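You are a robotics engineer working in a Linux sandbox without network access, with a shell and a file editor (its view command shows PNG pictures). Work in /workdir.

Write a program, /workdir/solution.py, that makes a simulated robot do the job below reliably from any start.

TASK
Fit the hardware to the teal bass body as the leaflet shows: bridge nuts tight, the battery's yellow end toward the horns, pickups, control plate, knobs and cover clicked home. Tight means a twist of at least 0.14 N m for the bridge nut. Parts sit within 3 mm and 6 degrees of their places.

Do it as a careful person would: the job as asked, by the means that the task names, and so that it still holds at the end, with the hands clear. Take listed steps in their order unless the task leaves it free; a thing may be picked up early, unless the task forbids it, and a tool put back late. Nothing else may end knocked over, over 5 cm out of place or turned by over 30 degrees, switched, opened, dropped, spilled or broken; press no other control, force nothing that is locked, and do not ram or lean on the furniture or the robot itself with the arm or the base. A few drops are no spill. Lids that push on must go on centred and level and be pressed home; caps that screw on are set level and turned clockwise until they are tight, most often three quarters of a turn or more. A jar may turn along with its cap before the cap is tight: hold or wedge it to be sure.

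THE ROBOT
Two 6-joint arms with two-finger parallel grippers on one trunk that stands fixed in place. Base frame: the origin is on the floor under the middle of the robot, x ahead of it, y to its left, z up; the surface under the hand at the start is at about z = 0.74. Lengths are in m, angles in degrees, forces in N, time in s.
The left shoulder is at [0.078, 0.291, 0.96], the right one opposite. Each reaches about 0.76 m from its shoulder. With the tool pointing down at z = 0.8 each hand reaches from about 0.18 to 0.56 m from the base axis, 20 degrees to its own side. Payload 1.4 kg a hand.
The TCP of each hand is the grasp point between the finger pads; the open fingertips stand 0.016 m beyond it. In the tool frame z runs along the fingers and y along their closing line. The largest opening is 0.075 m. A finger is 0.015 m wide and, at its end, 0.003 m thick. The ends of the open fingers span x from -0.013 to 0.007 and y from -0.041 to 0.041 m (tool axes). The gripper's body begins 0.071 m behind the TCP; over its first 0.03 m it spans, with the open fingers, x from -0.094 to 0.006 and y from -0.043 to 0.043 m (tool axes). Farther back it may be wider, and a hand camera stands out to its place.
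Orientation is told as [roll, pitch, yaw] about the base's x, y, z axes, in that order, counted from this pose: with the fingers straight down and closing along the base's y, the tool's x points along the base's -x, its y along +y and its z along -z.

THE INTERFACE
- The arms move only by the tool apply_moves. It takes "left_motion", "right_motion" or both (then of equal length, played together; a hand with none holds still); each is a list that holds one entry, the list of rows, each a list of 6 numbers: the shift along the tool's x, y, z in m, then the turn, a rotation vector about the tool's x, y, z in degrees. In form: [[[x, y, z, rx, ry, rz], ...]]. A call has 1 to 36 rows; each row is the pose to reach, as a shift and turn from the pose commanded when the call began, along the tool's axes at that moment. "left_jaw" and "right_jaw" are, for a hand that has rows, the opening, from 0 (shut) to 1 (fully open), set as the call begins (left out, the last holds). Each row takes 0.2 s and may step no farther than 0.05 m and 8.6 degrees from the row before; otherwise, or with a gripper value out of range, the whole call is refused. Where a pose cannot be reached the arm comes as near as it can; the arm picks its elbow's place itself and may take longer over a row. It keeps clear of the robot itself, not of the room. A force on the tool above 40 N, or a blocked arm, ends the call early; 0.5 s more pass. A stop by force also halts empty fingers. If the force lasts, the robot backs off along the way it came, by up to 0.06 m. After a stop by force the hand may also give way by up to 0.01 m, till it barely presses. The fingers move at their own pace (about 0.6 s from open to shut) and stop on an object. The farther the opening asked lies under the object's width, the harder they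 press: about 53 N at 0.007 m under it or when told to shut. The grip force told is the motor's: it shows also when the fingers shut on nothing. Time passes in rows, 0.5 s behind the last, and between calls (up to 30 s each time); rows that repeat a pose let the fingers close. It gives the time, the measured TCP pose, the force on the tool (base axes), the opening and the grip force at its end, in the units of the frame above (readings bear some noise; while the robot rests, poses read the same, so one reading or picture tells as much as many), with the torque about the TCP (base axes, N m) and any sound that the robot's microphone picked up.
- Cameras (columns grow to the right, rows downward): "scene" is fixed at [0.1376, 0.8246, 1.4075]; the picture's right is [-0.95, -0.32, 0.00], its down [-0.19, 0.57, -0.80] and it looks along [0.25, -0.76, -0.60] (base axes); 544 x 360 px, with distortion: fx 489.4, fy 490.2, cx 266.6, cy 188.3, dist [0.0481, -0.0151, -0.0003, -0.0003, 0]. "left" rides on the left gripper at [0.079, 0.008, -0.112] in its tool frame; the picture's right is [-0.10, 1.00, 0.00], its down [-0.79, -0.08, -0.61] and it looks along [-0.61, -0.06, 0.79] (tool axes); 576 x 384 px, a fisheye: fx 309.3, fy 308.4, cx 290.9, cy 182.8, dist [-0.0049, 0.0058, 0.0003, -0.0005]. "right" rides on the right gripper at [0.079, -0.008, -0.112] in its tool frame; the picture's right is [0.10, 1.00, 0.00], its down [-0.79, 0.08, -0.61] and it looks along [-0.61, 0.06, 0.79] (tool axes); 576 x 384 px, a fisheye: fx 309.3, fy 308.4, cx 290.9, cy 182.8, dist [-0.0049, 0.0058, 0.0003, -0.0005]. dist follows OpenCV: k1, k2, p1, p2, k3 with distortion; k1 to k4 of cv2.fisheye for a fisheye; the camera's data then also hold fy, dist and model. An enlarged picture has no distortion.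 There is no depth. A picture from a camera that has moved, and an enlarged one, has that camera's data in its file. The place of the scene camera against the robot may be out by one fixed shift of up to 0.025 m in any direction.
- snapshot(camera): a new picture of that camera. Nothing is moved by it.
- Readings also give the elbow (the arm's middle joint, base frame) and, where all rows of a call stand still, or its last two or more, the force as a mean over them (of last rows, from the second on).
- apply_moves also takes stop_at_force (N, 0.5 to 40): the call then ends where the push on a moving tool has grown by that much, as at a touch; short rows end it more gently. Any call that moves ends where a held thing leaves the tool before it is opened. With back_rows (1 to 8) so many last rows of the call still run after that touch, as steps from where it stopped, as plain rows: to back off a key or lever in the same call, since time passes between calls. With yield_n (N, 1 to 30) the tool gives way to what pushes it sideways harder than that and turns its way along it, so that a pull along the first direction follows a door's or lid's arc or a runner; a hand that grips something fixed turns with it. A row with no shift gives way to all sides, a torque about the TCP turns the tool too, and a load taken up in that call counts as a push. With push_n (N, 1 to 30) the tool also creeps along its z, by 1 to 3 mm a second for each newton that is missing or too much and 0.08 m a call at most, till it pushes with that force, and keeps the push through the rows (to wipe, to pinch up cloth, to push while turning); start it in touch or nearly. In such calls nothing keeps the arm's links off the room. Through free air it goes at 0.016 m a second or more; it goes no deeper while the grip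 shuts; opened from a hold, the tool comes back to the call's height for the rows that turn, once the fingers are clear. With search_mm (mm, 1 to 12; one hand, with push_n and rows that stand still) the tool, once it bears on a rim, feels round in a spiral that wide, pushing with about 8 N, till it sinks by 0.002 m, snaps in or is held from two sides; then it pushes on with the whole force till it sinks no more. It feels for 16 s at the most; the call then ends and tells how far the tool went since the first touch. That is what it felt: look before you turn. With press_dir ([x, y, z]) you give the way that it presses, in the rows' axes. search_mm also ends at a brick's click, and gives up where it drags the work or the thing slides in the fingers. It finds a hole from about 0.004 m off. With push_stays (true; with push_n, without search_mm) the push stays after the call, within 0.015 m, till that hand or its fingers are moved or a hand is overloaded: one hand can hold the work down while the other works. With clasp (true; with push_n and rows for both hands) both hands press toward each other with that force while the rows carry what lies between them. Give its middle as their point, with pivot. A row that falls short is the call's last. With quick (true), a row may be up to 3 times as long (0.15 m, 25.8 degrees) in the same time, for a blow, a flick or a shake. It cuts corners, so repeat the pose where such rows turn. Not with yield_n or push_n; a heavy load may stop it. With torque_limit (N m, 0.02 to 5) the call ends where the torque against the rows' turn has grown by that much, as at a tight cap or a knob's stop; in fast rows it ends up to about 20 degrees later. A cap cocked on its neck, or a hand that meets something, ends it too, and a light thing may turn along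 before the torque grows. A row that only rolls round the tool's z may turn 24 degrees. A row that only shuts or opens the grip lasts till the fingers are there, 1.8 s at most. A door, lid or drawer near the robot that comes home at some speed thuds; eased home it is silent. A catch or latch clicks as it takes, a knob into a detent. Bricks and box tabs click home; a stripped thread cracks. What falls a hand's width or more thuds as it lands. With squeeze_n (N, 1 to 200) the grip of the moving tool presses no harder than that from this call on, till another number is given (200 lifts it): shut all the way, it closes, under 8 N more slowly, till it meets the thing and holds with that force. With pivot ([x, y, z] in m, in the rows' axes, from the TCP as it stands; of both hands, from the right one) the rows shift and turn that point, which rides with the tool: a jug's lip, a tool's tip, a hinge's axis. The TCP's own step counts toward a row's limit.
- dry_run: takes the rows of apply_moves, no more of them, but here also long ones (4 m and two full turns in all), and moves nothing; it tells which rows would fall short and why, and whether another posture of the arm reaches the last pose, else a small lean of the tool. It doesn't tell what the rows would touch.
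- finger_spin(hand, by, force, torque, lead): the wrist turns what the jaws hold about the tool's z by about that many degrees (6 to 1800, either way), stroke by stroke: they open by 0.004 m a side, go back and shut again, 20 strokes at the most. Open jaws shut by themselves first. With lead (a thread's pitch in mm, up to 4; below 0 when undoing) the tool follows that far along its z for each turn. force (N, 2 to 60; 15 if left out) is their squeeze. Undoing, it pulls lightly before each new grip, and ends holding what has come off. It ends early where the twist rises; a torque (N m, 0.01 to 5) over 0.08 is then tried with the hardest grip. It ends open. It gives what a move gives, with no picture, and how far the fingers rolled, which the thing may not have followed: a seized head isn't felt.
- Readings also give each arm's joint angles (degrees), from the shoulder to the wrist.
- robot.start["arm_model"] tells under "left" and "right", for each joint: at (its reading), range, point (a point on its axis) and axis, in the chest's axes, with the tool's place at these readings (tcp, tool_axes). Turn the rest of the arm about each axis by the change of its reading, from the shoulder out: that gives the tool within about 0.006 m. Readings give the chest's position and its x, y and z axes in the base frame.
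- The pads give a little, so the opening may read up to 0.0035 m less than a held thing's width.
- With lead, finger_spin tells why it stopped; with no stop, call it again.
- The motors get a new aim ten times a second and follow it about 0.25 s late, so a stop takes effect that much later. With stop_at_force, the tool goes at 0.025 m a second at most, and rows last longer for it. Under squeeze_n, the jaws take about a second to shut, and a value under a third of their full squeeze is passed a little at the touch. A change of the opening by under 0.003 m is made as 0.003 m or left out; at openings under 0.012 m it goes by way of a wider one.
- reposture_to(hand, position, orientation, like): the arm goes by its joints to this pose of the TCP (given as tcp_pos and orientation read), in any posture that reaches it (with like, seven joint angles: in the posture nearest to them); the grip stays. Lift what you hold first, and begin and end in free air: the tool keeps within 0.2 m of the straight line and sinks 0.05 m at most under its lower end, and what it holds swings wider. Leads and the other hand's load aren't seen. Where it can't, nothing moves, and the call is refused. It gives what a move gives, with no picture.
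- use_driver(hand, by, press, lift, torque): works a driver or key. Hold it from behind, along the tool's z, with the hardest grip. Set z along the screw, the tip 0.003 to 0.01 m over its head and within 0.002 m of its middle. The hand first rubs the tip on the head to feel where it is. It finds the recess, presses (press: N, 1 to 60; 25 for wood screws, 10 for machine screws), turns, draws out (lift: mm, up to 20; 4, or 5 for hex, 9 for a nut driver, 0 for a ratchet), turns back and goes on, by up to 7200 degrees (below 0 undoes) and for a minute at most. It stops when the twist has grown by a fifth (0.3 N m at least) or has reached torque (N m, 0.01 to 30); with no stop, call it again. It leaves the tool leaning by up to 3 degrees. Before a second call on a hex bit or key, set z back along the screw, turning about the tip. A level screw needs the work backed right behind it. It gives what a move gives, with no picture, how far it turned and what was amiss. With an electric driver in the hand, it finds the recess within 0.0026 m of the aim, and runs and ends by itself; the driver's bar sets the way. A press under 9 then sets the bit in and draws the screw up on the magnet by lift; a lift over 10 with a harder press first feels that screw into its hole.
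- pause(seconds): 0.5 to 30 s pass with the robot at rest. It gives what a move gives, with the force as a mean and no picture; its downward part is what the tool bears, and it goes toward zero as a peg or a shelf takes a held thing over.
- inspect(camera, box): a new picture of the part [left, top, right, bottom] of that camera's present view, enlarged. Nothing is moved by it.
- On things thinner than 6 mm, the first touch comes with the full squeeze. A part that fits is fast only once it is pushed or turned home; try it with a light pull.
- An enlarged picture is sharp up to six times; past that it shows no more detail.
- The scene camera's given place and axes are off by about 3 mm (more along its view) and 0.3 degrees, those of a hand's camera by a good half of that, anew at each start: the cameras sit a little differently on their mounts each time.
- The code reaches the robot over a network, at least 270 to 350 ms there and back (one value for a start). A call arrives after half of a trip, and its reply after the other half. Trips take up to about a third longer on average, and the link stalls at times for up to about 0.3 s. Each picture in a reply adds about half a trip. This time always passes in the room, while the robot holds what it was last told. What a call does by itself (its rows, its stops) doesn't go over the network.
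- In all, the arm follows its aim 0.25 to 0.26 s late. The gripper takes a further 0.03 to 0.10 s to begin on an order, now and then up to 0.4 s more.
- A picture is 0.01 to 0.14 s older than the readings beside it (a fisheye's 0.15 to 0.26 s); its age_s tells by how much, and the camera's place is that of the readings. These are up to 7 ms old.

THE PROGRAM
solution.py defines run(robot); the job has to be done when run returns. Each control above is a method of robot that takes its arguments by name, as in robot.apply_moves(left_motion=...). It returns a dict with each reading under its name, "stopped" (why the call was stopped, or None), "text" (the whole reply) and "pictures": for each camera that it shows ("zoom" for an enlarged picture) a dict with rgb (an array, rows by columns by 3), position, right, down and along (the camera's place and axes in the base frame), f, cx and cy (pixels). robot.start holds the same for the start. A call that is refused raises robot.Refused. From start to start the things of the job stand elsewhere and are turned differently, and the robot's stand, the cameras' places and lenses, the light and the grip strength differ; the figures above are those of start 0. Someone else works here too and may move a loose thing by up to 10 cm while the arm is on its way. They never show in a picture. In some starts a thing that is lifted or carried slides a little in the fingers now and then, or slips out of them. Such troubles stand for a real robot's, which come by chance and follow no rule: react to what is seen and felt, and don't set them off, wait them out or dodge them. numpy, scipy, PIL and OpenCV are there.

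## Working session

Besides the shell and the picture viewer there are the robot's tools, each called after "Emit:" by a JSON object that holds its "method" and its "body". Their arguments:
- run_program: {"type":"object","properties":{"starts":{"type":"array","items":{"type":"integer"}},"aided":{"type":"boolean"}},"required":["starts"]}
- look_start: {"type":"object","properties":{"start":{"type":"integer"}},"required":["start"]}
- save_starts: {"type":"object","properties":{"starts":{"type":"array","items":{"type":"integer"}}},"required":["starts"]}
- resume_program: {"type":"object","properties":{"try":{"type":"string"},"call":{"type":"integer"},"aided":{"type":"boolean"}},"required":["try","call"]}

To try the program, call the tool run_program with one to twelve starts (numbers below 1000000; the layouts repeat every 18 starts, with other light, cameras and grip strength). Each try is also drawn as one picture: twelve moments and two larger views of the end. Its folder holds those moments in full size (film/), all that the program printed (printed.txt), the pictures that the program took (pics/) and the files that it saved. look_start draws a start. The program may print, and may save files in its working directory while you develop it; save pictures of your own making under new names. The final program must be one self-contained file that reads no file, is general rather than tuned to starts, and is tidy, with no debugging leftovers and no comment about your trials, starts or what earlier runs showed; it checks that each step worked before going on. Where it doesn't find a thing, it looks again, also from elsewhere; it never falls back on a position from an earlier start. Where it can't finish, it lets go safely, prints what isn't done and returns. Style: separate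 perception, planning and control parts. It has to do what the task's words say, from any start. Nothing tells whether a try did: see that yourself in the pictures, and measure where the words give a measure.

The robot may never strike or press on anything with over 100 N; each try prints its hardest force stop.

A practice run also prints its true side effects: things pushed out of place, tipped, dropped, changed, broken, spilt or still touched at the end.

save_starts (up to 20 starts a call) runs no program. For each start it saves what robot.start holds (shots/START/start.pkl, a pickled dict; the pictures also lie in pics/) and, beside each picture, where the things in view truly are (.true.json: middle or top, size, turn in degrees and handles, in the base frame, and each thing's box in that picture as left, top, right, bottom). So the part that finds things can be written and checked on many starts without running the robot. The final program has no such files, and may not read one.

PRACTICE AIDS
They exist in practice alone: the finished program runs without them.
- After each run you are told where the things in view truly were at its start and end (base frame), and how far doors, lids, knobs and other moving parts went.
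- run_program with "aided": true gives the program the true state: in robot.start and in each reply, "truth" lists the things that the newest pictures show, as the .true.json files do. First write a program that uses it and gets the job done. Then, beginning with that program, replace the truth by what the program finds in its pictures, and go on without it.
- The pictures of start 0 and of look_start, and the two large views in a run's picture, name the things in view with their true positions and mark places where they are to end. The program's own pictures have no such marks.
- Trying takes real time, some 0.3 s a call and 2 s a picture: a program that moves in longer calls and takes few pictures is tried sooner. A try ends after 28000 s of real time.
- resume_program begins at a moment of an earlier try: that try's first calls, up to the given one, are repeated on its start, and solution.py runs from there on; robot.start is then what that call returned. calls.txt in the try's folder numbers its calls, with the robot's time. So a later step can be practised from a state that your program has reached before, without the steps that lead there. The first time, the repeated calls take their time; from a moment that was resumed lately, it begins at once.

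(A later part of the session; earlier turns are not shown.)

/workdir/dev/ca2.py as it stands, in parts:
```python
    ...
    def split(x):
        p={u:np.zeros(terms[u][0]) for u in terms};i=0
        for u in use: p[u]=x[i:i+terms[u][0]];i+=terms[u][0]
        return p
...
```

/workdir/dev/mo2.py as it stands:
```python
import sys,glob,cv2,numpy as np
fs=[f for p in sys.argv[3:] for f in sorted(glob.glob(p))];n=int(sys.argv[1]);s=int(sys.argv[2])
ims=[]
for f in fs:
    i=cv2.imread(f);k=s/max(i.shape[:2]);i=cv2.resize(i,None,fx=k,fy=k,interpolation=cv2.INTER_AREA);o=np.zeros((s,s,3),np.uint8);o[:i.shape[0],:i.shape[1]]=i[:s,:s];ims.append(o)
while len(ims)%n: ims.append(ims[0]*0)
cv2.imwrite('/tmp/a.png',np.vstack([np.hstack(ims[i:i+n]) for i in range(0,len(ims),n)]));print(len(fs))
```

Emit:
{"method": "run_program", "body": {"starts": [73,76,56,57,60,63], "aided": true}}

```text
start 73: the program ran to its end; ended at 2412 s after 1121 calls; force stops 0; side effects: none; picture: runs/046_start73/film.png
truly, at the start (base frame, m): bass body middle [0.493, -0.124, 0.782], turned -90.0 degrees; bass bridge middle [0.399, 0.13, 0.757], turned -88.0 degrees; string saddle middle [0.537, 0.101, 0.762], turned 111.0 degrees; string saddle middle [0.48, 0.179, 0.762], turned 76.0 degrees; string saddle middle [0.636, 0.227, 0.762], turned -159.0 degrees; string saddle middle [0.643, 0.116, 0.762], turned -147.0 degrees; bass battery middle [0.628, -0.38, 0.765], turned -90.0 degrees; wide pickup middle [0.413, -0.39, 0.768], turned -90.0 degrees; slim pickup middle [0.436, -0.483, 0.762], turned -126.0 degrees; bridge nut middle [0.548, 0.255, 0.759], turned -27.0 degrees; bridge nut middle [0.487, 0.275, 0.751], turned -5.0 degrees; control plate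 middle [0.555, -0.459, 0.766], turned -73.0 degrees; dome knob middle [0.545, -0.361, 0.761], turned -59.0 degrees; dome knob middle [0.693, -0.434, 0.761], turned -149.0 degrees; dome knob middle [0.678, -0.499, 0.761], turned 28.0 degrees; battery cover middle [0.628, -0.47, 0.758], turned -90.0 degrees
truly, at the end (base frame, m): bass body middle [0.493, -0.123, 0.782], turned -90.0 degrees; bass bridge middle [0.496, 0.022, 0.797], turned -90.0 degrees; string saddle middle [0.467, 0.012, 0.806], turned 90.0 degrees; string saddle middle [0.524, 0.011, 0.806], turned 89.0 degrees; string saddle middle [0.506, 0.011, 0.806], turned 90.0 degrees; string saddle middle [0.486, 0.011, 0.806], turned -91.0 degrees; wide pickup middle [0.496, -0.069, 0.788], turned -90.0 degrees; slim pickup middle [0.496, -0.149, 0.788], turned -90.0 degrees; bridge nut middle [0.442, 0.011, 0.81], turned -96.0 degrees; bridge nut middle [0.55, 0.011, 0.81], turned 151.0 degrees; control plate middle [0.396, -0.039, 0.791], turned 90.0 degrees; dome knob middle [0.396, -0.079, 0.807], turned 151.0 degrees; dome knob middle [0.396, 0.001, 0.807], turned 34.0 degrees; dome knob middle [0.396, -0.039, 0.807], turned -155.0 degrees; battery cover middle [0.591, -0.049, 0.798], turned -90.0 degrees; plectrum tin middle [0.378, -0.58, 0.748], turned -84.0 degrees
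All hardware is fitted.
hops 18 [1121|1435] cpu 235 mem 493

start 76: the program ran to its end; ended at 2554 s after 1303 calls; force stops 0; side effects: none; picture: runs/046_start76/film.png
truly, at the start (base frame, m): bass body middle [0.399, 0.079, 0.783], turned -93.0 degrees; bass bridge middle [0.362, 0.379, 0.757], turned 32.0 degrees; string saddle middle [0.466, 0.442, 0.762], turned 88.0 degrees; string saddle middle [0.268, 0.433, 0.762], turned -118.0 degrees; string saddle middle [0.508, 0.449, 0.762], turned -116.0 degrees; string saddle middle [0.542, 0.341, 0.762], turned 147.0 degrees; bass battery middle [0.504, -0.171, 0.765], turned 99.0 degrees; wide pickup middle [0.314, -0.176, 0.768], turned 179.0 degrees; slim pickup middle [0.398, -0.201, 0.762], turned 64.0 degrees; bridge nut middle [0.57, 0.457, 0.759], turned -3.0 degrees; bridge nut middle [0.527, 0.398, 0.759], turned -132.0 degrees; control plate middle [0.431, -0.266, 0.766], turned -1.0 degrees; dome knob middle [0.56, -0.175, 0.761], turned 116.0 degrees; dome knob middle [0.533, -0.309, 0.761], turned -41.0 degrees; dome knob middle [0.237, -0.18, 0.761], turned -108.0 degrees; battery cover middle [0.611, -0.274, 0.758], turned 159.0 degrees
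truly, at the end (base frame, m): bass body middle [0.399, 0.08, 0.783], turned -93.0 degrees; bass bridge middle [0.408, 0.224, 0.797], turned -93.0 degrees; string saddle middle [0.398, 0.214, 0.806], turned 87.0 degrees; string saddle middle [0.379, 0.215, 0.806], turned -94.0 degrees; string saddle middle [0.437, 0.212, 0.806], turned -93.0 degrees; string saddle middle [0.417, 0.213, 0.806], turned 87.0 degrees; bass battery middle [0.5, 0.149, 0.785], turned -92.0 degrees; wide pickup middle [0.405, 0.133, 0.788], turned -92.0 degrees; slim pickup middle [0.401, 0.053, 0.788], turned 87.0 degrees; bridge nut middle [0.463, 0.21, 0.81], turned -72.0 degrees; bridge nut middle [0.355, 0.216, 0.81], turned 149.0 degrees; control plate middle [0.306, 0.168, 0.791], turned 87.0 degrees; dome knob middle [0.306, 0.168, 0.807], turned 167.0 degrees; dome knob middle [0.308, 0.208, 0.807], turned 16.0 degrees; dome knob middle [0.304, 0.128, 0.807], turned -108.0 degrees; battery cover middle [0.5, 0.149, 0.798], turned -93.0 degrees
  TROUBLE [1061|1262] the knob does not enter its seat
All hardware is fitted.
hops 43 [1303|1504] cpu 202 mem 544

start 56: the program ran to its end; ended at 2794 s after 1406 calls; force stops 0; side effects: none; picture: runs/046_start56/film.png
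truly, at the start (base frame, m): bass body middle [0.343, -0.024, 0.782], turned -90.0 degrees; bass bridge middle [0.278, 0.248, 0.757], turned -90.0 degrees; string saddle middle [0.268, 0.354, 0.762], turned -127.0 degrees; string saddle middle [0.213, 0.311, 0.762], turned 152.0 degrees; string saddle middle [0.487, 0.278, 0.762], turned 148.0 degrees; string saddle middle [0.471, 0.206, 0.762], turned -102.0 degrees; bass battery middle [0.478, -0.28, 0.765], turned -90.0 degrees; wide pickup middle [0.215, -0.303, 0.768], turned 130.0 degrees; slim pickup middle [0.263, -0.37, 0.768], turned -90.0 degrees; bridge nut middle [0.363, 0.38, 0.751], turned -169.0 degrees; bridge nut middle [0.178, 0.356, 0.751], turned -172.0 degrees; control plate middle [0.387, -0.272, 0.766], turned 174.0 degrees; dome knob middle [0.539, -0.311, 0.761], turned -174.0 degrees; dome knob middle [0.288, -0.471, 0.749], turned 175.0 degrees; dome knob middle [0.47, -0.367, 0.761], turned 39.0 degrees; battery cover middle [0.553, -0.424, 0.754], turned 177.0 degrees
truly, at the end (base frame, m): bass body middle [0.342, -0.021, 0.782], turned -89.0 degrees; bass bridge middle [0.343, 0.124, 0.797], turned -89.0 degrees; string saddle middle [0.315, 0.113, 0.806], turned -89.0 degrees; string saddle middle [0.352, 0.114, 0.806], turned 91.0 degrees; string saddle middle [0.334, 0.113, 0.806], turned 91.0 degrees; string saddle middle [0.372, 0.113, 0.806], turned -90.0 degrees; bass battery middle [0.439, 0.053, 0.785], turned -89.0 degrees; wide pickup middle [0.345, 0.033, 0.788], turned 90.0 degrees; slim pickup middle [0.346, -0.047, 0.788], turned -89.0 degrees; bridge nut middle [0.398, 0.113, 0.81], turned 13.0 degrees; bridge nut middle [0.29, 0.112, 0.81], turned -132.0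 degrees; control plate middle [0.244, 0.061, 0.791], turned -89.0 degrees; dome knob middle [0.244, 0.101, 0.807], turned -100.0 degrees; dome knob middle [0.244, 0.061, 0.807], turned 180.0 degrees; dome knob middle [0.245, 0.021, 0.807], turned 77.0 degrees; battery cover middle [0.439, 0.054, 0.798], turned 90.0 degrees
  TROUBLE [626|869] the bridge nut does not enter its seat
  TROUBLE [1094|1317] the knob is not where it was
  TROUBLE [1320|1557] the battery cover does not lie as it did
All hardware is fitted.
hops 49 [1406|1634] cpu 274 mem 599

start 57: the program ran to its end; ended at 2319 s after 1099 calls; force stops 0; side effects: none; picture: runs/046_start57/film.png
truly, at the start (base frame, m): bass body middle [0.443, -0.024, 0.782], turned -90.0 degrees; bass bridge middle [0.378, 0.248, 0.757], turned -90.0 degrees; string saddle middle [0.275, 0.074, 0.75], turned 107.0 degrees; string saddle middle [0.273, 0.176, 0.75], turned 69.0 degrees; string saddle middle [0.574, 0.281, 0.762], turned -148.0 degrees; string saddle middle [0.496, 0.215, 0.762], turned 45.0 degrees; bass battery middle [0.565, -0.298, 0.765], turned 87.0 degrees; wide pickup middle [0.382, -0.315, 0.768], turned -178.0 degrees; slim pickup middle [0.382, -0.438, 0.756], turned -93.0 degrees; bridge nut middle [0.296, 0.332, 0.759], turned -55.0 degrees; bridge nut middle [0.496, 0.314, 0.759], turned -48.0 degrees; control plate middle [0.473, -0.388, 0.766], turned 86.0 degrees; dome knob middle [0.651, -0.318, 0.761], turned 33.0 degrees; dome knob middle [0.279, -0.376, 0.749], turned -138.0 degrees; dome knob middle [0.631, -0.391, 0.761], turned 159.0 degrees; battery cover middle [0.545, -0.391, 0.758], turned -156.0 degrees
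truly, at the end (base frame, m): bass body middle [0.443, -0.023, 0.782], turned -90.0 degrees; bass bridge middle [0.446, 0.122, 0.797], turned -90.0 degrees; string saddle middle [0.455, 0.112, 0.806], turned -90.0 degrees; string saddle middle [0.436, 0.112, 0.806], turned 90.0 degrees; string saddle middle [0.418, 0.112, 0.806], turned -90.0 degrees; string saddle middle [0.475, 0.111, 0.806], turned 91.0 degrees; bass battery middle [0.541, 0.05, 0.785], turned -90.0 degrees; wide pickup middle [0.446, 0.03, 0.788], turned -90.0 degrees; slim pickup middle [0.446, -0.05, 0.788], turned 90.0 degrees; bridge nut middle [0.392, 0.11, 0.81], turned -57.0 degrees; bridge nut middle [0.5, 0.11, 0.81], turned -90.0 degrees; control plate middle [0.346, 0.06, 0.791], turned -91.0 degrees; dome knob middle [0.346, 0.02, 0.807], turned 78.0 degrees; dome knob middle [0.346, 0.1, 0.807], turned 176.0 degrees; dome knob middle [0.346, 0.06, 0.807], turned -139.0 degrees; battery cover middle [0.541, 0.05, 0.798], turned -90.0 degrees
All hardware is fitted.
hops 20 [1099|1329] cpu 202 mem 536

start 60: the program ran to its end; ended at 4075 s after 1983 calls; force stops 0; side effects: none; picture: runs/046_start60/film.png
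truly, at the start (base frame, m): bass body middle [0.337, 0.056, 0.782], turned 88.0 degrees; bass bridge middle [0.361, 0.342, 0.757], turned -53.0 degrees; string saddle middle [0.497, 0.372, 0.762], turned -57.0 degrees; string saddle middle [0.553, 0.35, 0.762], turned -29.0 degrees; string saddle middle [0.466, 0.43, 0.747], turned -179.0 degrees; string saddle middle [0.531, 0.267, 0.762], turned -118.0 degrees; bass battery middle [0.51, -0.23, 0.765], turned -88.0 degrees; wide pickup middle [0.259, -0.234, 0.768], turned 105.0 degrees; slim pickup middle [0.266, -0.314, 0.762], turned 138.0 degrees; bridge nut middle [0.458, 0.373, 0.759], turned -68.0 degrees; bridge nut middle [0.19, 0.383, 0.751], turned 42.0 degrees; control plate middle [0.394, -0.284, 0.77], turned -88.0 degrees; dome knob middle [0.46, -0.248, 0.761], turned -179.0 degrees; dome knob middle [0.353, -0.29, 0.761], turned -99.0 degrees; dome knob middle [0.606, -0.293, 0.761], turned -100.0 degrees; battery cover middle [0.525, -0.302, 0.758], turned -137.0 degrees
truly, at the end (base frame, m): bass body middle [0.337, 0.056, 0.782], turned 88.0 degrees; bass bridge middle [0.33, -0.089, 0.797], turned 88.0 degrees; string saddle middle [0.32, -0.077, 0.806], turned -92.0 degrees; string saddle middle [0.34, -0.078, 0.806], turned -92.0 degrees; string saddle middle [0.358, -0.078, 0.806], turned 88.0 degrees; string saddle middle [0.302, -0.076, 0.806], turned -93.0 degrees; bass battery middle [0.237, -0.014, 0.785], turned 88.0 degrees; wide pickup middle [0.333, 0.002, 0.788], turned 88.0 degrees; slim pickup middle [0.335, 0.082, 0.788], turned -93.0 degrees; bridge nut middle [0.276, -0.076, 0.81], turned -173.0 degrees; bridge nut middle [0.384, -0.08, 0.81], turned 44.0 degrees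; control plate middle [0.431, -0.031, 0.791], turned -92.0 degrees; dome knob middle [0.431, -0.031, 0.807], turned 30.0 degrees; dome knob middle [0.43, -0.071, 0.807], turned 126.0 degrees; dome knob middle [0.433, 0.009, 0.807], turned -26.0 degrees; battery cover middle [0.237, -0.014, 0.798], turned -92.0 degrees
  TROUBLE [452|672] the bridge nut does not show in the fingers
  TROUBLE [835|1093] the saddle is not where it was
  TROUBLE [877|1156] the saddle is not where it was
  TROUBLE [925|1225] the saddle is not where it was
  TROUBLE [969|1289] the saddle is not where it was
  TROUBLE [1011|1357] the saddle is not where it was
  TROUBLE [1053|1426] the saddle is not where it was
  TROUBLE [1096|1500] the saddle is not where it was
  TROUBLE [1164|1575] the saddle does not lie as it did
  TROUBLE [1383|1767] the right hand is held up on its way down
  TROUBLE [1392|1776] the knob does not lie as it did
  TROUBLE [1568|1913] the seat of the battery does not show
  TROUBLE [1745|2055] the battery does not enter its seat
All hardware is fitted.
hops 79 [1983|2243] cpu 467 mem 647

start 63: the program ran to its end; ended at 6332 s after 2372 calls; force stops 0; side effects: bb knob1 on the floor; picture: runs/046_start63/film.png
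truly, at the start (base frame, m): bass body middle [0.393, -0.024, 0.782], turned -90.0 degrees; bass bridge middle [0.305, 0.275, 0.757], turned 87.0 degrees; string saddle middle [0.216, 0.074, 0.747], turned -87.0 degrees; string saddle middle [0.473, 0.301, 0.762], turned 168.0 degrees; string saddle middle [0.289, 0.338, 0.762], turned -146.0 degrees; string saddle middle [0.493, 0.245, 0.762], turned -90.0 degrees; bass battery middle [0.597, -0.287, 0.765], turned -134.0 degrees; wide pickup middle [0.313, -0.29, 0.768], turned -90.0 degrees; slim pickup middle [0.223, -0.22, 0.756], turned -178.0 degrees; bridge nut middle [0.289, 0.218, 0.759], turned -24.0 degrees; bridge nut middle [0.535, 0.277, 0.759], turned -177.0 degrees; control plate middle [0.41, -0.33, 0.77], turned -90.0 degrees; dome knob middle [0.525, -0.281, 0.761], turned 33.0 degrees; dome knob middle [0.242, -0.338, 0.761], turned -159.0 degrees; dome knob middle [0.282, -0.383, 0.761], turned 67.0 degrees; battery cover middle [0.607, -0.363, 0.758], turned -21.0 degrees
truly, at the end (base frame, m): bass body middle [0.394, -0.023, 0.782], turned -90.0 degrees; bass bridge middle [0.398, 0.121, 0.797], turned -90.0 degrees; string saddle middle [0.369, 0.111, 0.806], turned -90.0 degrees; bass battery middle [0.597, -0.287, 0.765], turned -134.0 degrees; wide pickup middle [0.397, 0.03, 0.788], turned -90.0 degrees; slim pickup middle [0.396, -0.05, 0.788], turned 89.0 degrees; bridge nut middle [0.343, 0.11, 0.81], turned -45.0 degrees; control plate middle [0.297, 0.061, 0.791], turned -90.0 degrees; dome knob middle [0.297, 0.061, 0.807], turned 92.0 degrees; dome knob middle [-0.125, 0.825, 0.009], turned 116.0 degrees; dome knob middle [0.297, 0.021, 0.807], turned -143.0 degrees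; battery cover middle [0.607, -0.363, 0.758], turned -21.0 degrees; plectrum tin middle [0.278, -0.48, 0.748], turned -84.0 degrees; tuner box middle [0.383, -0.478, 0.749], turned -3.0 degrees; mailer left inner wall middle [0.363, -0.576, 0.741], turned to 0.0 degrees (shut 90.0, open 0.0); mailer left front ear middle [0.266, -0.65, 0.741], turned to -0.0 degrees (shut 90.0, open 0.0)
truly, parts that move: mailer left inner wall turns from 90 (shut) to 0 (open) degrees: 0 at the start, 0 to 0 on the way, 0 at the end; mailer left front ear turns from 90 (shut) to 0 (open) degrees: -0 at the start, -0 to -0 on the way, -0 at the end
  TROUBLE [347|545] the bridge nut is not where it was
  TROUBLE [909|1161] the knob is not in its seat
  TROUBLE [923|1176] the knob is not where it was
  TROUBLE [1093|1396] a knob is not to be found
  TROUBLE [1162|1518] a knob is not to be found
  TROUBLE [1280|1776] a knob is not to be found
  TROUBLE [1398|2035] a knob is not to be found
  TROUBLE [1483|2188] a knob is not to be found
  TROUBLE [1575|2453] a knob is not to be found
  TROUBLE [1677|2690] a knob is not to be found
  TROUBLE [1759|2842] a knob is not to be found
  TROUBLE [1847|3017] a knob is not to be found
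  TROUBLE [1933|3165] a knob is not to be found
  TROUBLE [2004|3263] a knob is not to be found
  TROUBLE [2091|3392] a knob is not to be found
  TROUBLE [2178|3618] a knob is not to be found
  TROUBLE [2270|3811] a knob is not to be found
  TROUBLE [2368|4048] a knob is not to be found
Stopped: a knob is not to be found.
Not done: knob, battery, battery cover.
hops 16 [2372|4049] cpu 1707 mem 710
```

```bash
cd /workdir && grep -n "== knob" runs/046_start63/log.txt | head; awk '/== knob/{c++} c>=1' runs/046_start63/log.txt | head -70 | cut -c1-220; ls runs/046_start63 | grep -n "o_1[0-9][0-9]" | head -60 | tr '\n' ' '
```

```text
181:== knob 2
199:== knob 2
202:== knob 2
216:== knob 1
229:== knob 0
251:== knob 0
270:== knob 0
308:== knob 0
348:== knob 0
373:== knob 0
== knob 2
  study [872|1124] knob (237 -336 762) T0 s0.56 n 3 sup 0.66 col 1.00 sure 9.0
  plan [872|1127] right  c1.4 r1.2 w19 o30 0>0 
  sight (2.2 -0.5 -0.5) 0.7 deg sup 0.67
  held (-4.0 0.2 2.3 0.1 0.4 0.0) 0.71 w17.8
   aim off (3.9 -2.1 13.1 -0.2 -1.0 0.0) held (0.0 0.3 0.5 -0.1 -0.2 -0.0) 0.71 seat (0.2 1.0 -0.7) 0.00 0.75
   aim off (0.8 -1.5 4.2 -1.0 -1.3 0.0) held (0.1 0.0 0.9 -0.0 -1.6 0.0) 0.71 seat (-0.3 1.7 -0.5) 0.00 0.77
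   aim off (-0.6 -0.6 -6.4 -1.1 -0.2 0.0) held (-0.1 -0.2 0.1 0.3 -0.3 0.0) 0.62 seat (1.0 0.0 -1.0) 0.00 0.76
   bear 10 (-0.9 0.2 3.3) 0.3 deg F (-2 -2 12)
   bear 18 (-1.6 -0.2 2.1) 0.2 deg F (-1 -3 20)
   bear 26 (-2.9 -1.6 -0.0) 0.6 deg F (-1 -1 26)
   bear 33 (-8.6 1.0 -14.5) 1.5 deg F (-1 2 27)
   ! [902|1155]  ['heard: thud, thud']
  measure [905|1157] NOT THERE col 0.07 []
  measure [907|1159] NOT THERE col 0.07 []
  measure [909|1161] NOT THERE col 0.36 []
  TROUBLE [909|1161] the knob is not in its seat
Trying again: the knob is not in its seat.
== knob 2
  TROUBLE [923|1176] the knob is not where it was
Trying again: the knob is not where it was.
== knob 2
  study [937|1190] knob (277 -382 762) T0 s0.69 n 3 sup 0.66 col 1.00 sure 9.0
  plan [937|1192] right  c1.4 r1.2 w19 o30 0>0 
  sight (1.7 0.2 0.7) 0.6 deg sup 0.67
  held (-0.3 0.0 -0.2 -0.2 -0.6 0.0) 0.82 w17.5
   aim off (0.4 -2.7 12.4 0.4 0.3 -0.0) held (0.2 0.9 0.8 -0.0 -0.7 -0.1) 0.78 seat (-0.6 0.6 -0.2) 0.77 0.61
   aim off (0.1 -0.6 5.4 -0.1 0.1 -0.0) held (-0.1 0.1 -0.1 -0.1 -0.1 0.0) 0.77 seat (-0.6 1.0 0.1) 0.80 0.69
   aim off (1.1 2.8 -2.1 0.6 -0.2 0.0) held (-0.0 0.2 0.1 -0.1 0.2 -0.0) 0.77 seat (-0.9 0.7 -0.1) 0.80 0.73
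   aim off (-0.2 -0.8 -10.3 -1.8 -1.7 -0.0) held (-0.3 0.3 0.1 0.3 2.9 -0.1) 0.61 seat (-1.6 0.6 0.6) 0.81 0.73
   bear 10 (-0.6 0.8 -1.3) 0.2 deg F (-0 -3 10)
   ! [968|1220]  ['heard: snap']
   bear 18 (-0.8 0.5 -3.5) 0.5 deg F (1 0 16)
  measure [974|1226] 0.4 col 0.98 [([0.297, 0.021, 0.807], 0)]
CHECKPOINT knob call 975 t 2085.4
== knob 1
  study [982|1233] knob (522 -281 762) T0 s0.66 n 2 sup 0.65 col 1.00 sure 9.0
  plan [982|1234] right  c1.5 r1.3 w19 o30 -8>-7 
  sight (0.0 2.1 0.6) 0.3 deg sup 0.67
  held (0.1 0.7 -1.5 -0.0 -1.0 0.1) 0.78 w17.7
   aim off (-0.5 -1.2 10.9 0.8 0.7 -0.0) held (0.7 0.7 -0.3 0.2 -1.4 0.0) 0.80 seat (-0.2 0.6 -0.2) 0.78 0.73
   aim off (1.1 0.9 6.4 0.2 -0.0 -0.0) held (-0.4 0.0 -0.7 0.1 -0.1 0.0) 0.82 seat (-1.2 0.7 -0.2) 0.78 0.73
   aim off (-0.2 0.0 -10.9 -1.5 -2.4 0.0) held (-0.1 -0.2 0.2 0.5 3.2 -0.1) 0.58 seat (-1.0 -0.5 -0.2) 0.79 0.75
   bear 10 (-0.2 0.7 -1.4) 0.1 deg F (1 -1 12)
   ! [1008|1258]  ['heard: snap']
   bear 18 (-1.0 0.6 -3.4) 0.4 deg F (-1 -3 18)
  measure [1014|1263] 0.1 col 0.95 [([0.297, 0.061, 0.807], 0)]
CHECKPOINT knob call 1015 t 2156.8
== knob 0
  exam pale (377 -97 800) 22 []
find 122 missing {'knob': 1} exams 20 [1025|1274] []
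  exam pale (329 -97 800) 34 []
  exam pale (417 -0 800) 26 []
  exam pale (483 -11 800) 44 []
  exam pale (331 -181 760) 39 []
  exam pale (277 -161 760) 26 []
  exam pale (380 -190 760) 22 []
  exam pale (344 -169 760) 16 []
  exam pale (278 -88 760) 14 []
  exam pale (274 -109 760) 9 []
  exam pale (384 73 800) 54 []
  exam pale (353 188 760) 33 []
  exam pale (329 187 760) 24 []
  exam pale (468 138 800) 24 []
  exam pale (754 494 760) 46 []
  exam pale (448 475 760) 9 []
  exam pale (458 513 760) 28 []
find 1244 missing {'knob': 1} exams 36 [1093|1396] []
  TROUBLE [1093|1396] a knob is not to be found
Trying again: a knob is not to be found.
104:o_100_aim.png 105:o_101_aim.png 106:o_102_aim.png 107:o_103_meas.png 108:o_104_meas.png 109:o_105_meas.png 110:o_106_meas.png 111:o_107_meas.png 112:o_108_study.png 113:o_109_sight.png 114:o_110_held.png 115:o_111_aim.png 116:o_112_aim.png 117:o_113_aim.png 118:o_114_meas.png 119:o_115_study.png 120:o_116_sight.png 121:o_117_held.png 122:o_118_aim.png 123:o_119_aim.png 124:o_120_aim.png 125:o_121_meas.png 126:o_122_meas.png 127:o_123_meas.png 128:o_124_trouble.png 129:o_125_trouble.png 130:o_126_study.png 131:o_127_sight.png 132:o_128_held.png 133:o_129_aim.png 134:o_130_aim.png 135:o_131_aim.png 136:o_132_aim.png 137:o_133_meas.png 138:o_134_study.png 139:o_135_sight.png 140:o_136_held.png 141:o_137_aim.png 142:o_138_aim.png 143:o_139_aim.png 144:o_140_meas.png 145:o_141_ex.png 146:o_142_ex.png 147:o_143_ex.png 148:o_144_ex.png 149:o_145_ex.png 150:o_146_ex.png 151:o_147_ex.png 152:o_148_ex.png 153:o_149_ex.png 154:o_150_ex.png 155:o_151_ex.png 156:o_152_ex.png 157:o_153_ex.png 158:o_154_ex.png 159:o_155_ex.png 160:o_156_ex.png 161:o_157_ex.png 162:o_158_trouble.png 163:o_159_ex.png 
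```

```bash
cd /workdir && python3 dev/mo2.py 3 520 runs/046_start63/o_11[6-9]_*.png runs/046_start63/o_12[01]_*.png; grep -n "" runs/046_start63/calls.txt | sed -n '893,906p' | cut -c1-260
```

```text
6
893:893 1945.3 s apply_moves
894:894 1945.8 s dry_run
895:895 1948.0 s apply_moves
896:896 1948.3 s dry_run
897:897 1950.4 s apply_moves
898:898 1950.8 s dry_run
899:899 1952.8 s apply_moves
900:900 1955.5 s apply_moves
901:901 1957.0 s apply_moves
902:902 1958.6 s apply_moves
903:903 1960.5 s apply_moves
904:904 1962.1 s apply_moves
905:905 1962.7 s inspect
906:906 1966.1 s apply_moves
```

View /tmp/a.png

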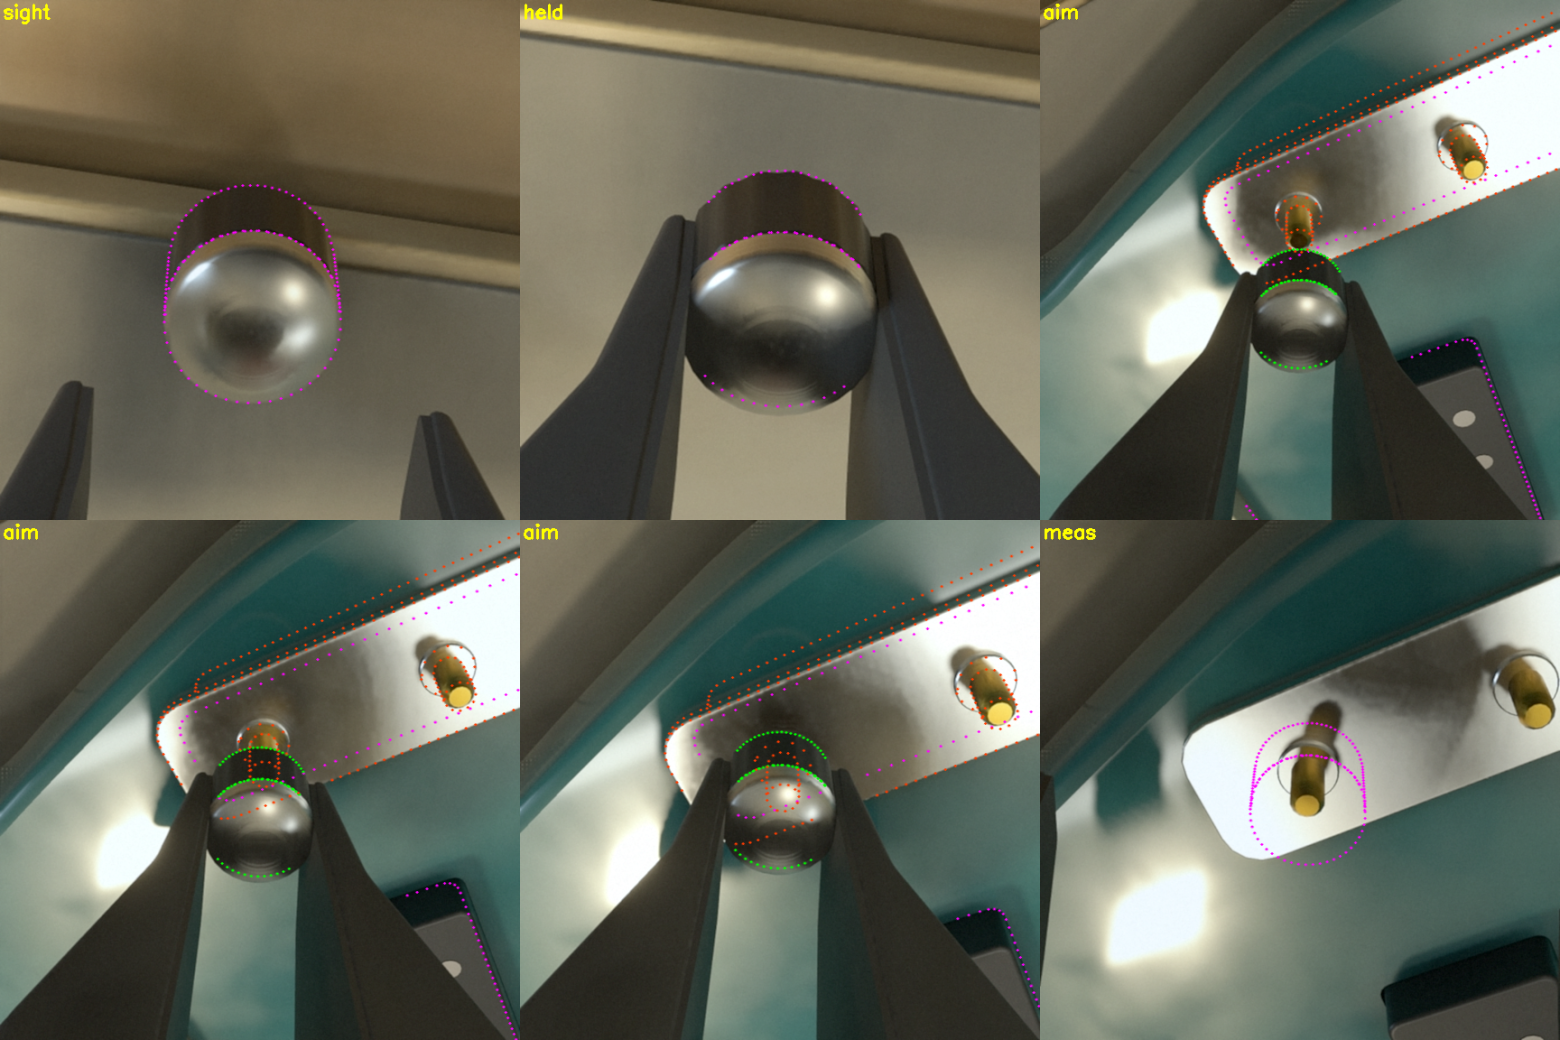

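```bash
cd /workdir && sed -n '95,216p' src/50_views.py; cat > dev/s1.py <<'EOF'
import re,glob,sys,collections
import numpy as np
R=collections.defaultdict(list)
for f in sorted(glob.glob('/workdir/runs/04[0-9]_*/log.txt')+glob.glob('/workdir/runs/0[5-9][0-9]_*/log.txt')):
    if len(sys.argv)>1 and not any(a in f for a in sys.argv[1:]): continue
    kind=None;aims=[];held=None
    for l in open(f):
        if l.startswith('=='): kind=' '.join(l.split()[1:-1]);aims=[]
        m=re.match(r'  held \(([^)]*)\)',l)
        if m: held=np.array(m[1].split(),float);aims=[]
        m=re.match(r'   aim off \(([^)]*)\) held \(([^)]*)\)',l)
        if m: aims.append((np.array(m[1].split(),float),np.array(m[2].split(),float)))
        if (l.startswith('   bear') or l.startswith('  measure')) and len(aims)>2:
            R[kind].append((f.split('/')[3],held,aims));aims=[]
ray=np.array([-.54,0,.84])
for k,x in R.items():
    print(k,len(x))
    print('  final sunk',np.sort([-a[-1][0][2] for _,_,a in x]).round(0).astype(int).tolist())
    print('  first miss',np.sort([-a[2][0][2] for _,_,a in x if len(a)>3]).round(1).tolist())
    al=np.array([h[:3]@ray for _,h,a in x]);pp=np.array([h[:3]@[.84,0,.54] for _,h,a in x])
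    print('  held along ray mean %.1f sd %.1f  perp mean %.1f sd %.1f'%(al.mean(),al.std(),pp.mean(),pp.std()),'hops mean %.1f'%np.mean([len(a)-2 for _,_,a in x]))
    y=[(h[:3]@ray+sum(q[1][:3]@ray for q in a[:3]),-a[2][0][2]) for _,h,a in x if len(a)>3]
    if len(y)>3: print('  miss vs along: slope,icpt',np.polyfit(*np.array(y).T,1).round(2),'r %.2f'%np.corrcoef(np.array(y).T)[0,1])
    y=[(h[:3]@ray+sum(q[1][:3]@ray for q in a[:3]),-a[2][0][2]) for _,h,a in x if len(a)==3]
    if len(y)>3: print('  hit vs along: slope,icpt',np.polyfit(*np.array(y).T,1).round(2),'r %.2f'%np.corrcoef(np.array(y).T)[0,1])
EOF
python3 dev/s1.py
```

```text
def sample(image, pixels):
    flat = np.asarray(pixels, np.float32).reshape(-1, 2)
    count = len(flat)
    flat = np.vstack([flat, np.zeros((256 - count % 256, 2), np.float32)]).reshape(-1, 256, 2)
    values = cv2.remap(image, flat, None, cv2.INTER_LINEAR, borderMode=cv2.BORDER_REPLICATE)
    return values.reshape((-1,) + image.shape[2:])[:count].reshape(
        np.shape(pixels)[:-1] + image.shape[2:])


@dataclass
class Match:
    """Edges of a picture found across the edges of a shape: three for each sample."""
    pixels: np.ndarray
    normal: np.ndarray
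    slope: np.ndarray
    offset: np.ndarray
    strength: np.ndarray
    weight: np.ndarray
    grain: float


def match_edges(view, shape, pose, span, pivot, blockers=()):
    """Search the picture within span (m) of each edge; slope is in pixels per m and radian."""
    edges = shape.edges(apply(inverse(pose), view.eye))
    points = apply(pose, edges.points)
    keep = view.shows(points, 3, blockers)
    if keep.sum() < 4:
        return None
    edges, points = edges[keep], points[keep]
    pixels = view.project(points)
    lens = np.stack([view.project(points + 1e-4 * axis) - pixels for axis in (X, Y, Z)], -1) / 1e-4
    scale = np.median(np.linalg.norm(lens, axis=(1, 2))) / np.sqrt(2)
    along = np.einsum("nij,nj->ni", lens, edges.along @ pose[:3, :3].T)
    length = np.linalg.norm(along, axis=1)
    along = unit(along)
    normal = along[:, ::-1] * [1, -1]
    outward = np.einsum("nij,nj->ni", lens, edges.outward @ pose[:3, :3].T)
    normal *= np.where((normal * outward).sum(1, keepdims=True) < 0, -1, 1)
    push = np.einsum("ni,nij->nj", normal, lens)
    slope = np.c_[push, np.cross(points - pivot, push)]

    reach = max(3.0, span * scale)
    octave = int(np.clip(np.log2(reach / 7), 0, 3))
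    stride = 2 ** octave
    count = int(np.ceil(reach / stride))
    steps = np.arange(-count - 2, count + 3) * stride
    sideways = np.array([-1, 0, 1]) * np.clip(shape.step * scale / 3, 1, 4)
    profile = sample(view.smooth(octave), pixels[:, None, None] + steps[:, None, None]
                     * normal[:, None, None] + sideways[:, None] * along[:, None, None]).mean(2)
    change = (profile[:, 2:] - profile[:, :-2]) / 2
    size = np.linalg.norm(change, axis=2) / np.sqrt(3)
    before, here, after = size[:, :-2], size[:, 1:-1], size[:, 2:]
    floor = 1.0 + 0.022 * profile[:, 2:-2].mean(2)
    strength = here ** 2 / (here ** 2 + floor ** 2) * (0.8 + 0.2 * here / (here + 8 * floor))
    strength *= (here >= before) & (here > after)
    strength *= np.where(np.einsum("nsc,nc->ns", change[:, 1:-1], edges.contrast) < 0, 0.15, 1)
    fine = 0.5 * (before - after) / np.minimum(before - 2 * here + after, -1e-6)
    offset = steps[2:-2] + stride * np.clip(fine, -0.5, 0.5)
    best = np.argsort(-strength * np.exp(-0.5 * (offset / reach) ** 2), 1)[:, :3]
    weight = edges.weight * np.minimum(length / scale, 1)
    return Match(pixels, normal, slope, np.take_along_axis(offset, best, 1),
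                 np.take_along_axis(strength, best, 1), weight,
                 max(0.6 * stride, 0.12 * MM * scale))


@dataclass
class Fit:
    """A fitted pose, the share of its edges that the pictures bear out, and how sure it is."""
    pose: np.ndarray
    support: float = 0.0
    length: float = 0.0
    information: np.ndarray = field(default_factory=lambda: np.zeros((6, 6)))


def doubt(position, rotation, axes=np.eye(4)):
    """Information matrix of a pose known to so many mm and degrees along these axes."""
    sigma = np.r_[np.broadcast_to(position, 3) * MM, np.radians(np.broadcast_to(rotation, 3))]
    both = np.kron(np.eye(2), axes[:3, :3])
    return both @ np.diag(sigma ** -2.0) @ both.T


def fit_shape(shape, guess, views, prior, spans, pivot=None, blockers=(), start=None):
    """Move a shape until its edges lie on those of the pictures, searching so many mm."""
    pivot = guess[:3, 3] if pivot is None else pivot

    def placed(move):
        return shift(pivot + move[:3]) @ turn(np.degrees(move[3:])) @ shift(-pivot) @ guess

    move = np.zeros(6)
    if start is not None:
        change = start @ inverse(guess)
        move = np.r_[apply(change, pivot) - pivot, np.radians(twist(change)[3:])]
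    result = Fit(placed(move))
    for span in spans:
        matches = [match_edges(view, shape, placed(move), span * MM, pivot + move[:3], blockers)
                   for view in views]
        matches = [match for match in matches if match]
        if not matches:
            return Fit(placed(move))
        slope, offset, strength, weight = (np.concatenate([getattr(m, k) for m in matches])
                                           for k in ("slope", "offset", "strength", "weight"))
        grain = np.concatenate([np.full(len(m.weight), m.grain) for m in matches])
        wide = span * MM * np.linalg.norm(slope[:, :3], axis=1)
        step = np.zeros(6)
        for share in (0.6, 0.4, 0.25, 0.15, 0.1):
            sigma = np.maximum(share * wide, 1.3 * grain)[:, None]
            miss = offset - (slope @ step)[:, None]
            odds = strength * np.exp(-0.5 * (miss / sigma) ** 2)
            belief = odds / (odds.sum(1, keepdims=True) + 0.25)
            trust = weight / (1.5 * np.maximum(grain, 0.5 * sigma[:, 0])) ** 2
            information = (slope * (trust * belief.sum(1))[:, None]).T @ slope
            pull = slope.T @ (trust * (belief * miss).sum(1)) - prior @ (move + step)
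            step += np.linalg.solve(information + prior, pull)
        move += step
        miss = (offset - (slope @ step)[:, None]) / (2 * grain[:, None])
        borne = (strength * np.exp(-0.5 * miss ** 2)).max(1)
        result = Fit(placed(move), borne @ weight / weight.sum(), weight.sum() * shape.step,
                     information)
    return result


wide pickup 24
  final sunk [7, 8, 10, 11, 11, 11, 12, 12, 12, 13, 13, 13, 13, 14, 14, 15, 15, 16, 16, 17, 18, 18, 19, 19]
  first miss [0.4, 0.7, 0.8, 1.4]
  held along ray mean -0.2 sd 1.0  perp mean -0.1 sd 1.2 hops mean 1.2
  miss vs along: slope,icpt [-0.18  0.74] r -0.69
  hit vs along: slope,icpt [ 0.85 13.03] r 0.40
slim pickup 24
  final sunk [5, 5, 7, 8, 9, 9, 10, 10, 10, 10, 11, 11, 11, 12, 12, 12, 13, 14, 14, 14, 15, 18, 19, 19]
  first miss [-0.4, 0.0, 0.3, 0.3, 0.4, 0.7]
  held along ray mean -0.2 sd 0.6  perp mean 0.1 sd 0.8 hops mean 1.3
  miss vs along: slope,icpt [0.13 0.11] r 0.52
  hit vs along: slope,icpt [ 0.75 11.37] r 0.25
bridge 24
  final sunk [4, 8, 8, 8, 9, 10, 10, 11, 11, 11, 11, 12, 12, 12, 13, 13, 13, 14, 14, 15, 16, 16, 19, 19]
  first miss [-1.0, -0.9, -0.8]
  held along ray mean -0.5 sd 0.4  perp mean 0.2 sd 0.5 hops mean 1.1
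  hit vs along: slope,icpt [ 2.48 14.07] r 0.38
bridge nut 48
  final sunk [2, 2, 2, 3, 3, 3, 3, 3, 3, 3, 3, 3, 3, 3, 3, 3, 3, 3, 3, 4, 4, 4, 4, 4, 4, 4, 4, 4, 4, 4, 4, 4, 4, 4, 4, 4, 4, 4, 4, 4, 4, 4, 4, 5, 5, 5, 5, 5]
  first miss [-1.2, -1.1, -1.1, -1.1, -1.0, -1.0, -0.9, -0.8, -0.8, 0.0, 0.6, 1.5, 1.7]
  held along ray mean 0.2 sd 0.9  perp mean 0.0 sd 0.9 hops mean 1.9
  miss vs along: slope,icpt [-0.56 -0.46] r -0.34
  hit vs along: slope,icpt [0.21 3.46] r 0.48
saddle 87
  final sunk [4, 5, 5, 6, 6, 6, 6, 6, 6, 6, 6, 6, 6, 6, 7, 7, 7, 7, 7, 7, 7, 7, 7, 7, 7, 7, 7, 7, 7, 7, 7, 7, 7, 7, 7, 7, 7, 7, 7, 7, 7, 7, 7, 8, 8, 8, 8, 8, 8, 8, 8, 8, 8, 8, 8, 8, 8, 8, 8, 8, 8, 8, 8, 8, 8, 8, 8, 8, 8, 8, 8, 8, 8, 8, 8, 8, 9, 9, 9, 9, 9, 9, 9, 9, 9, 10, 10]
  first miss [-0.1, -0.0, 0.5, 0.7, 0.7, 1.3, 1.3, 1.3, 1.4, 1.4, 1.5, 1.7, 2.1, 2.1, 2.2, 2.3, 2.3, 2.4, 2.5, 2.7, 2.8, 2.9, 2.9, 3.0]
  held along ray mean 0.9 sd 1.8  perp mean -0.0 sd 1.0 hops mean 1.4
  miss vs along: slope,icpt [0.54 1.03] r 0.77
  hit vs along: slope,icpt [0.07 7.53] r 0.13
control plate 20
  final sunk [6, 7, 8, 8, 8, 9, 9, 10, 10, 11, 11, 11, 12, 12, 12, 12, 12, 13, 15, 16]
  first miss [-5.3, -0.2, 0.3, 1.5]
  held along ray mean 0.4 sd 0.7  perp mean -0.0 sd 0.5 hops mean 1.5
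  miss vs along: slope,icpt [-3.27 -1.12] r -0.99
  hit vs along: slope,icpt [ 0.25 10.14] r 0.14
knob 60
  final sunk [5, 5, 6, 6, 6, 6, 6, 6, 7, 8, 8, 9, 9, 9, 9, 9, 9, 9, 9, 9, 9, 9, 10, 10, 10, 10, 10, 10, 10, 10, 10, 10, 10, 10, 10, 10, 10, 10, 10, 10, 10, 10, 10, 10, 10, 10, 11, 11, 11, 11, 11, 11, 11, 11, 11, 11, 12, 12, 12, 12]
  first miss [-0.7, -0.4, 0.3, 0.8, 1.6, 2.1]
  held along ray mean -0.5 sd 1.3  perp mean -0.3 sd 0.8 hops mean 1.1
  miss vs along: slope,icpt [0.29 0.6 ] r 0.27
  hit vs along: slope,icpt [-0.28  9.39] r -0.29
battery 19
  final sunk [7, 8, 8, 9, 11, 11, 12, 12, 12, 13, 13, 13, 14, 14, 14, 14, 15, 15, 16]
  first miss []
  held along ray mean -0.2 sd 1.0  perp mean -0.2 sd 0.9 hops mean 1.0
  hit vs along: slope,icpt [-0.71 11.97] r -0.22
battery cover 19
  final sunk [5, 5, 6, 6, 6, 6, 6, 7, 7, 7, 7, 7, 8, 8, 8, 8, 8, 8, 8]
  first miss [-0.7, -0.2, 0.0, 0.1, 0.2, 0.3, 0.4, 0.6, 0.6, 0.7, 0.9, 0.9, 1.2, 1.8, 2.1, 2.6]
  held along ray mean -0.5 sd 1.1  perp mean -0.4 sd 0.9 hops mean 5.1
  miss vs along: slope,icpt [0.1 0.8] r 0.15
```

```bash
cd /workdir && cat > dev/s2.py <<'EOF'
import re,glob,sys,collections
import numpy as np
R=collections.defaultdict(list)
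for f in sorted(glob.glob('/workdir/runs/04[0-9]_*/log.txt')+glob.glob('/workdir/runs/0[5-9][0-9]_*/log.txt')):
    if len(sys.argv)>1 and not any(a in f for a in sys.argv[1:]): continue
    kind=None;s=[];last=None
    for l in open(f):
        if l.startswith('=='): kind=' '.join(l.split()[1:-1]);s=[]
        m=re.match(r'   aim off \(([^)]*)\)',l)
        if m: s=['%.0f|'%-float(m[1].split()[2])]
        m=re.match(r'   bear (\S+) \(([^)]*)\)',l)
        if m:
            v=np.array(m[2].split(),float);s.append('%s:%.0f/%.0f'%(m[1],v[2],np.hypot(*v[:2])))
        if 'snap' in l: s.append('*')
        if l.startswith('  measure'): s.append('m'+l.split()[2])
        if l.startswith(('CHECKPOINT','  TROUBLE')) and s: R[kind].append(' '.join(s));s=[]
for k in ('knob','battery cover','control plate'):
    print(k);print('\n'.join(sorted(R[k],key=lambda s:float(s.split('|')[0]) if '|' in s else 99)))
EOF
python3 dev/s2.py | cut -c1-110 | awk 'length($0)>0' | head -120
```

```text
knob
-6|
5| 10:5/1 18:-2/2 26:-6/2 33:0/2 m-0.3 10:-0/0 * 18:-2/1 m-0.1
5| 10:0/1 * 18:-1/2 m0.7
6| 10:4/0 18:4/1 26:-1/5 33:-2/5 m0.9 10:0/3 * 18:-1/3 m-0.1
6| 10:1/2 18:-1/2 * 26:-4/3 m0.8
6| 10:-1/0 * 18:-3/1 m0.3
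6| 10:-0/1 * 18:-3/3 m0.0
6| 10:3/1 18:2/2 26:-0/3 33:-14/9 mNOT mNOT mNOT
6| 10:-1/0 * 18:-2/1 m-0.5
7| 10:-2/0 * 18:-4/1 m0.7
8| 10:-1/0 * 18:-3/1 m0.3
8| m0.7 10:0/1 * 18:-1/2 m-0.3
9| 10:-0/2 m2.0 10:1/1 * 18:-1/1 m-0.6
9| 10:-1/1 m1.2 10:0/1 * 18:-1/0 m0.0
9| 10:0/0 * 18:-2/2 m-2.3
9| 10:-0/1 * 18:-2/2 m0.5
9| 10:-0/0 18:-2/2 26:-5/5 * 33:-10/6 m0.2
9| 10:-1/0 * 18:-3/0 m1.4
9| 10:1/0 * 18:-1/1 m0.5
9| 10:-1/0 * 18:-3/1 m-0.9
9| 10:1/1 * 18:-2/1 m0.1
9| 10:-0/1 * 18:-2/0 m-0.0
9| 10:1/1 * 18:-1/1 m0.2
10| 10:-1/1 * 18:-4/1 m1.2
10| 10:-1/2 * 18:-3/1 m-1.2
10| 10:-0/0 * 18:-3/1 m0.1
10| 10:-1/0 * 18:-2/0 m-0.5
10| 10:-0/0 * 18:-2/1 m-0.6
10| 10:-1/1 * 18:-3/1 m-0.3
10| 10:-1/1 * 18:-4/1 m0.8
10| 10:-1/1 * 18:-3/1 m0.9
10| 10:-1/1 * 18:-3/0 m-0.6
10| 10:-1/0 * 18:-3/1 m-0.5
10| 10:-1/1 * 18:-3/2 m0.0
10| 10:-1/1 * 18:-3/3 m0.3
10| 10:-1/1 * 18:-4/3 m0.8
10| 10:1/0 * 18:-1/2 m0.6
10| 10:-0/0 * 18:-2/0 m-0.3
10| 10:-0/1 * 18:-2/1 m-0.1
10| m0.4 10:1/1 * 18:-1/1 m0.1
10| 10:-0/0 * 18:-2/1 m-0.3
10| 10:-1/1 * 18:-3/0 m-0.5
10| 10:-1/0 * 18:-3/1 m0.2
10| 10:0/0 * 18:-2/1 m0.3
10| 10:-1/1 * 18:-4/3 m0.1
10| 10:0/1 * 18:-1/1 m-0.1
10| 10:-1/1 * 18:-4/1 m0.4
11| 10:-1/1 * 18:-3/1 m-0.2
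11| 10:-1/1 * 18:-4/2 m0.6
11| 10:-1/1 * 18:-3/1 m-2.9
11| m1.2 10:0/3 * 18:-1/3 m-3.9
11| 10:-1/0 * 18:-4/2 m0.3
11| 10:-1/1 * 18:-3/1 m0.3
11| 10:-0/1 * 18:-2/1 m-1.3
11| 10:-1/1 * 18:-3/1 m0.1
11| 10:-2/0 * 18:-5/2 m0.0
11| 10:-2/1 * 18:-5/2 m0.7
12| 10:-2/0 * 18:-5/1 m0.4
12| 10:-2/1 * 18:-4/0 m-0.7
12| 10:-2/1 * 18:-4/1 m-0.4
12| 10:-2/1 * 18:-4/1 m0.3
battery cover
0|
5| 10:-1/1 * 18:-4/2 m-0.3
5| 10:-2/1 * 18:-4/1 m1.3
6| m0.7 10:-0/2 * 18:-3/2 m0.5
6| m1.5 10:-2/2 * 18:-5/1 m-0.1
6| 10:-1/1 * 18:-4/1 m-0.0
6| 10:-0/1 * 18:-3/1 m-0.5
6| m0.8 10:-0/1 * 18:-3/2 m3.0 10:-1/0 18:-2/0 26:-6/3 33:-11/5 m-0.9
7| 10:-2/1 * 18:-5/2 m-0.2
7| 10:-2/1 * 18:-5/4 m-0.2
7| 10:-1/1 * 18:-3/1 m1.4
7| m1.1 10:-2/1 * 18:-6/4 m0.1
7| 10:-2/2 * 18:-5/4 m-0.2
8| 10:-3/1 * 18:-6/2 m0.8
8| 10:-2/0 * 18:-5/2 m1.7
8| m3.2 10:-2/2 * 18:-5/4 m5.2 10:-2/2 18:-4/3 26:-9/7 33:-0/2 m-0.5
8| 10:-1/1 * 18:-3/1 m0.2
8| 10:-3/0 * 18:-6/2 m8.1 10:-3/1 18:-6/2 26:-10/5 33:-1/1 m0.1
8| 10:-1/0 * 18:-1/1 m-0.1
8| 10:-2/2 * 18:-6/4 m-0.1
control plate
6| 10:-0/1 18:-1/0 * 26:-4/1 m-0.7
7| 10:1/1 m1.3 10:1/1 18:-0/1 * 26:-1/1 m-0.4
8| m1.7 10:0/1 * 18:-1/1 m-0.3
8| 10:0/1 * 18:-2/0 m-0.6
8| 10:-0/1 18:-2/2 * 26:-5/5 m-0.1
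9| m2.1 10:1/0 * 18:-1/1 m-1.0
9| 10:1/1 18:0/1 * 26:-3/5 m0.1
10| m1.3 10:1/1 * 18:-1/1 m-0.8
10| m2.2 10:1/2 18:-0/2 * 26:-1/2 m0.1
11| m2.4 10:2/1 * 18:0/1 m-0.2
11| 10:-0/1 18:-2/1 * 26:-5/2 m-0.5
11| m1.6 10:1/2 18:0/2 * 26:-1/2 m-0.8
12| 10:2/1 18:0/2 * 26:-3/4 m-0.1
12| 10:-1/1 18:-3/1 * 26:-5/1 m0.4
12| 10:-1/1 18:-3/1 * 26:-5/2 m-0.1
12| m1.7 10:0/1 18:-1/1 * 26:-3/2 m-0.4
12| 10:0/1 18:-0/1 * 26:-4/6 m0.1
13| m0.8 10:0/0 18:-1/1 * 26:-3/3 m-0.4
15| 10:-1/1 18:-3/2 * 26:-6/2 m0.1
16| 10:-1/2 18:-2/1 * 26:-4/1 m-0.0
```

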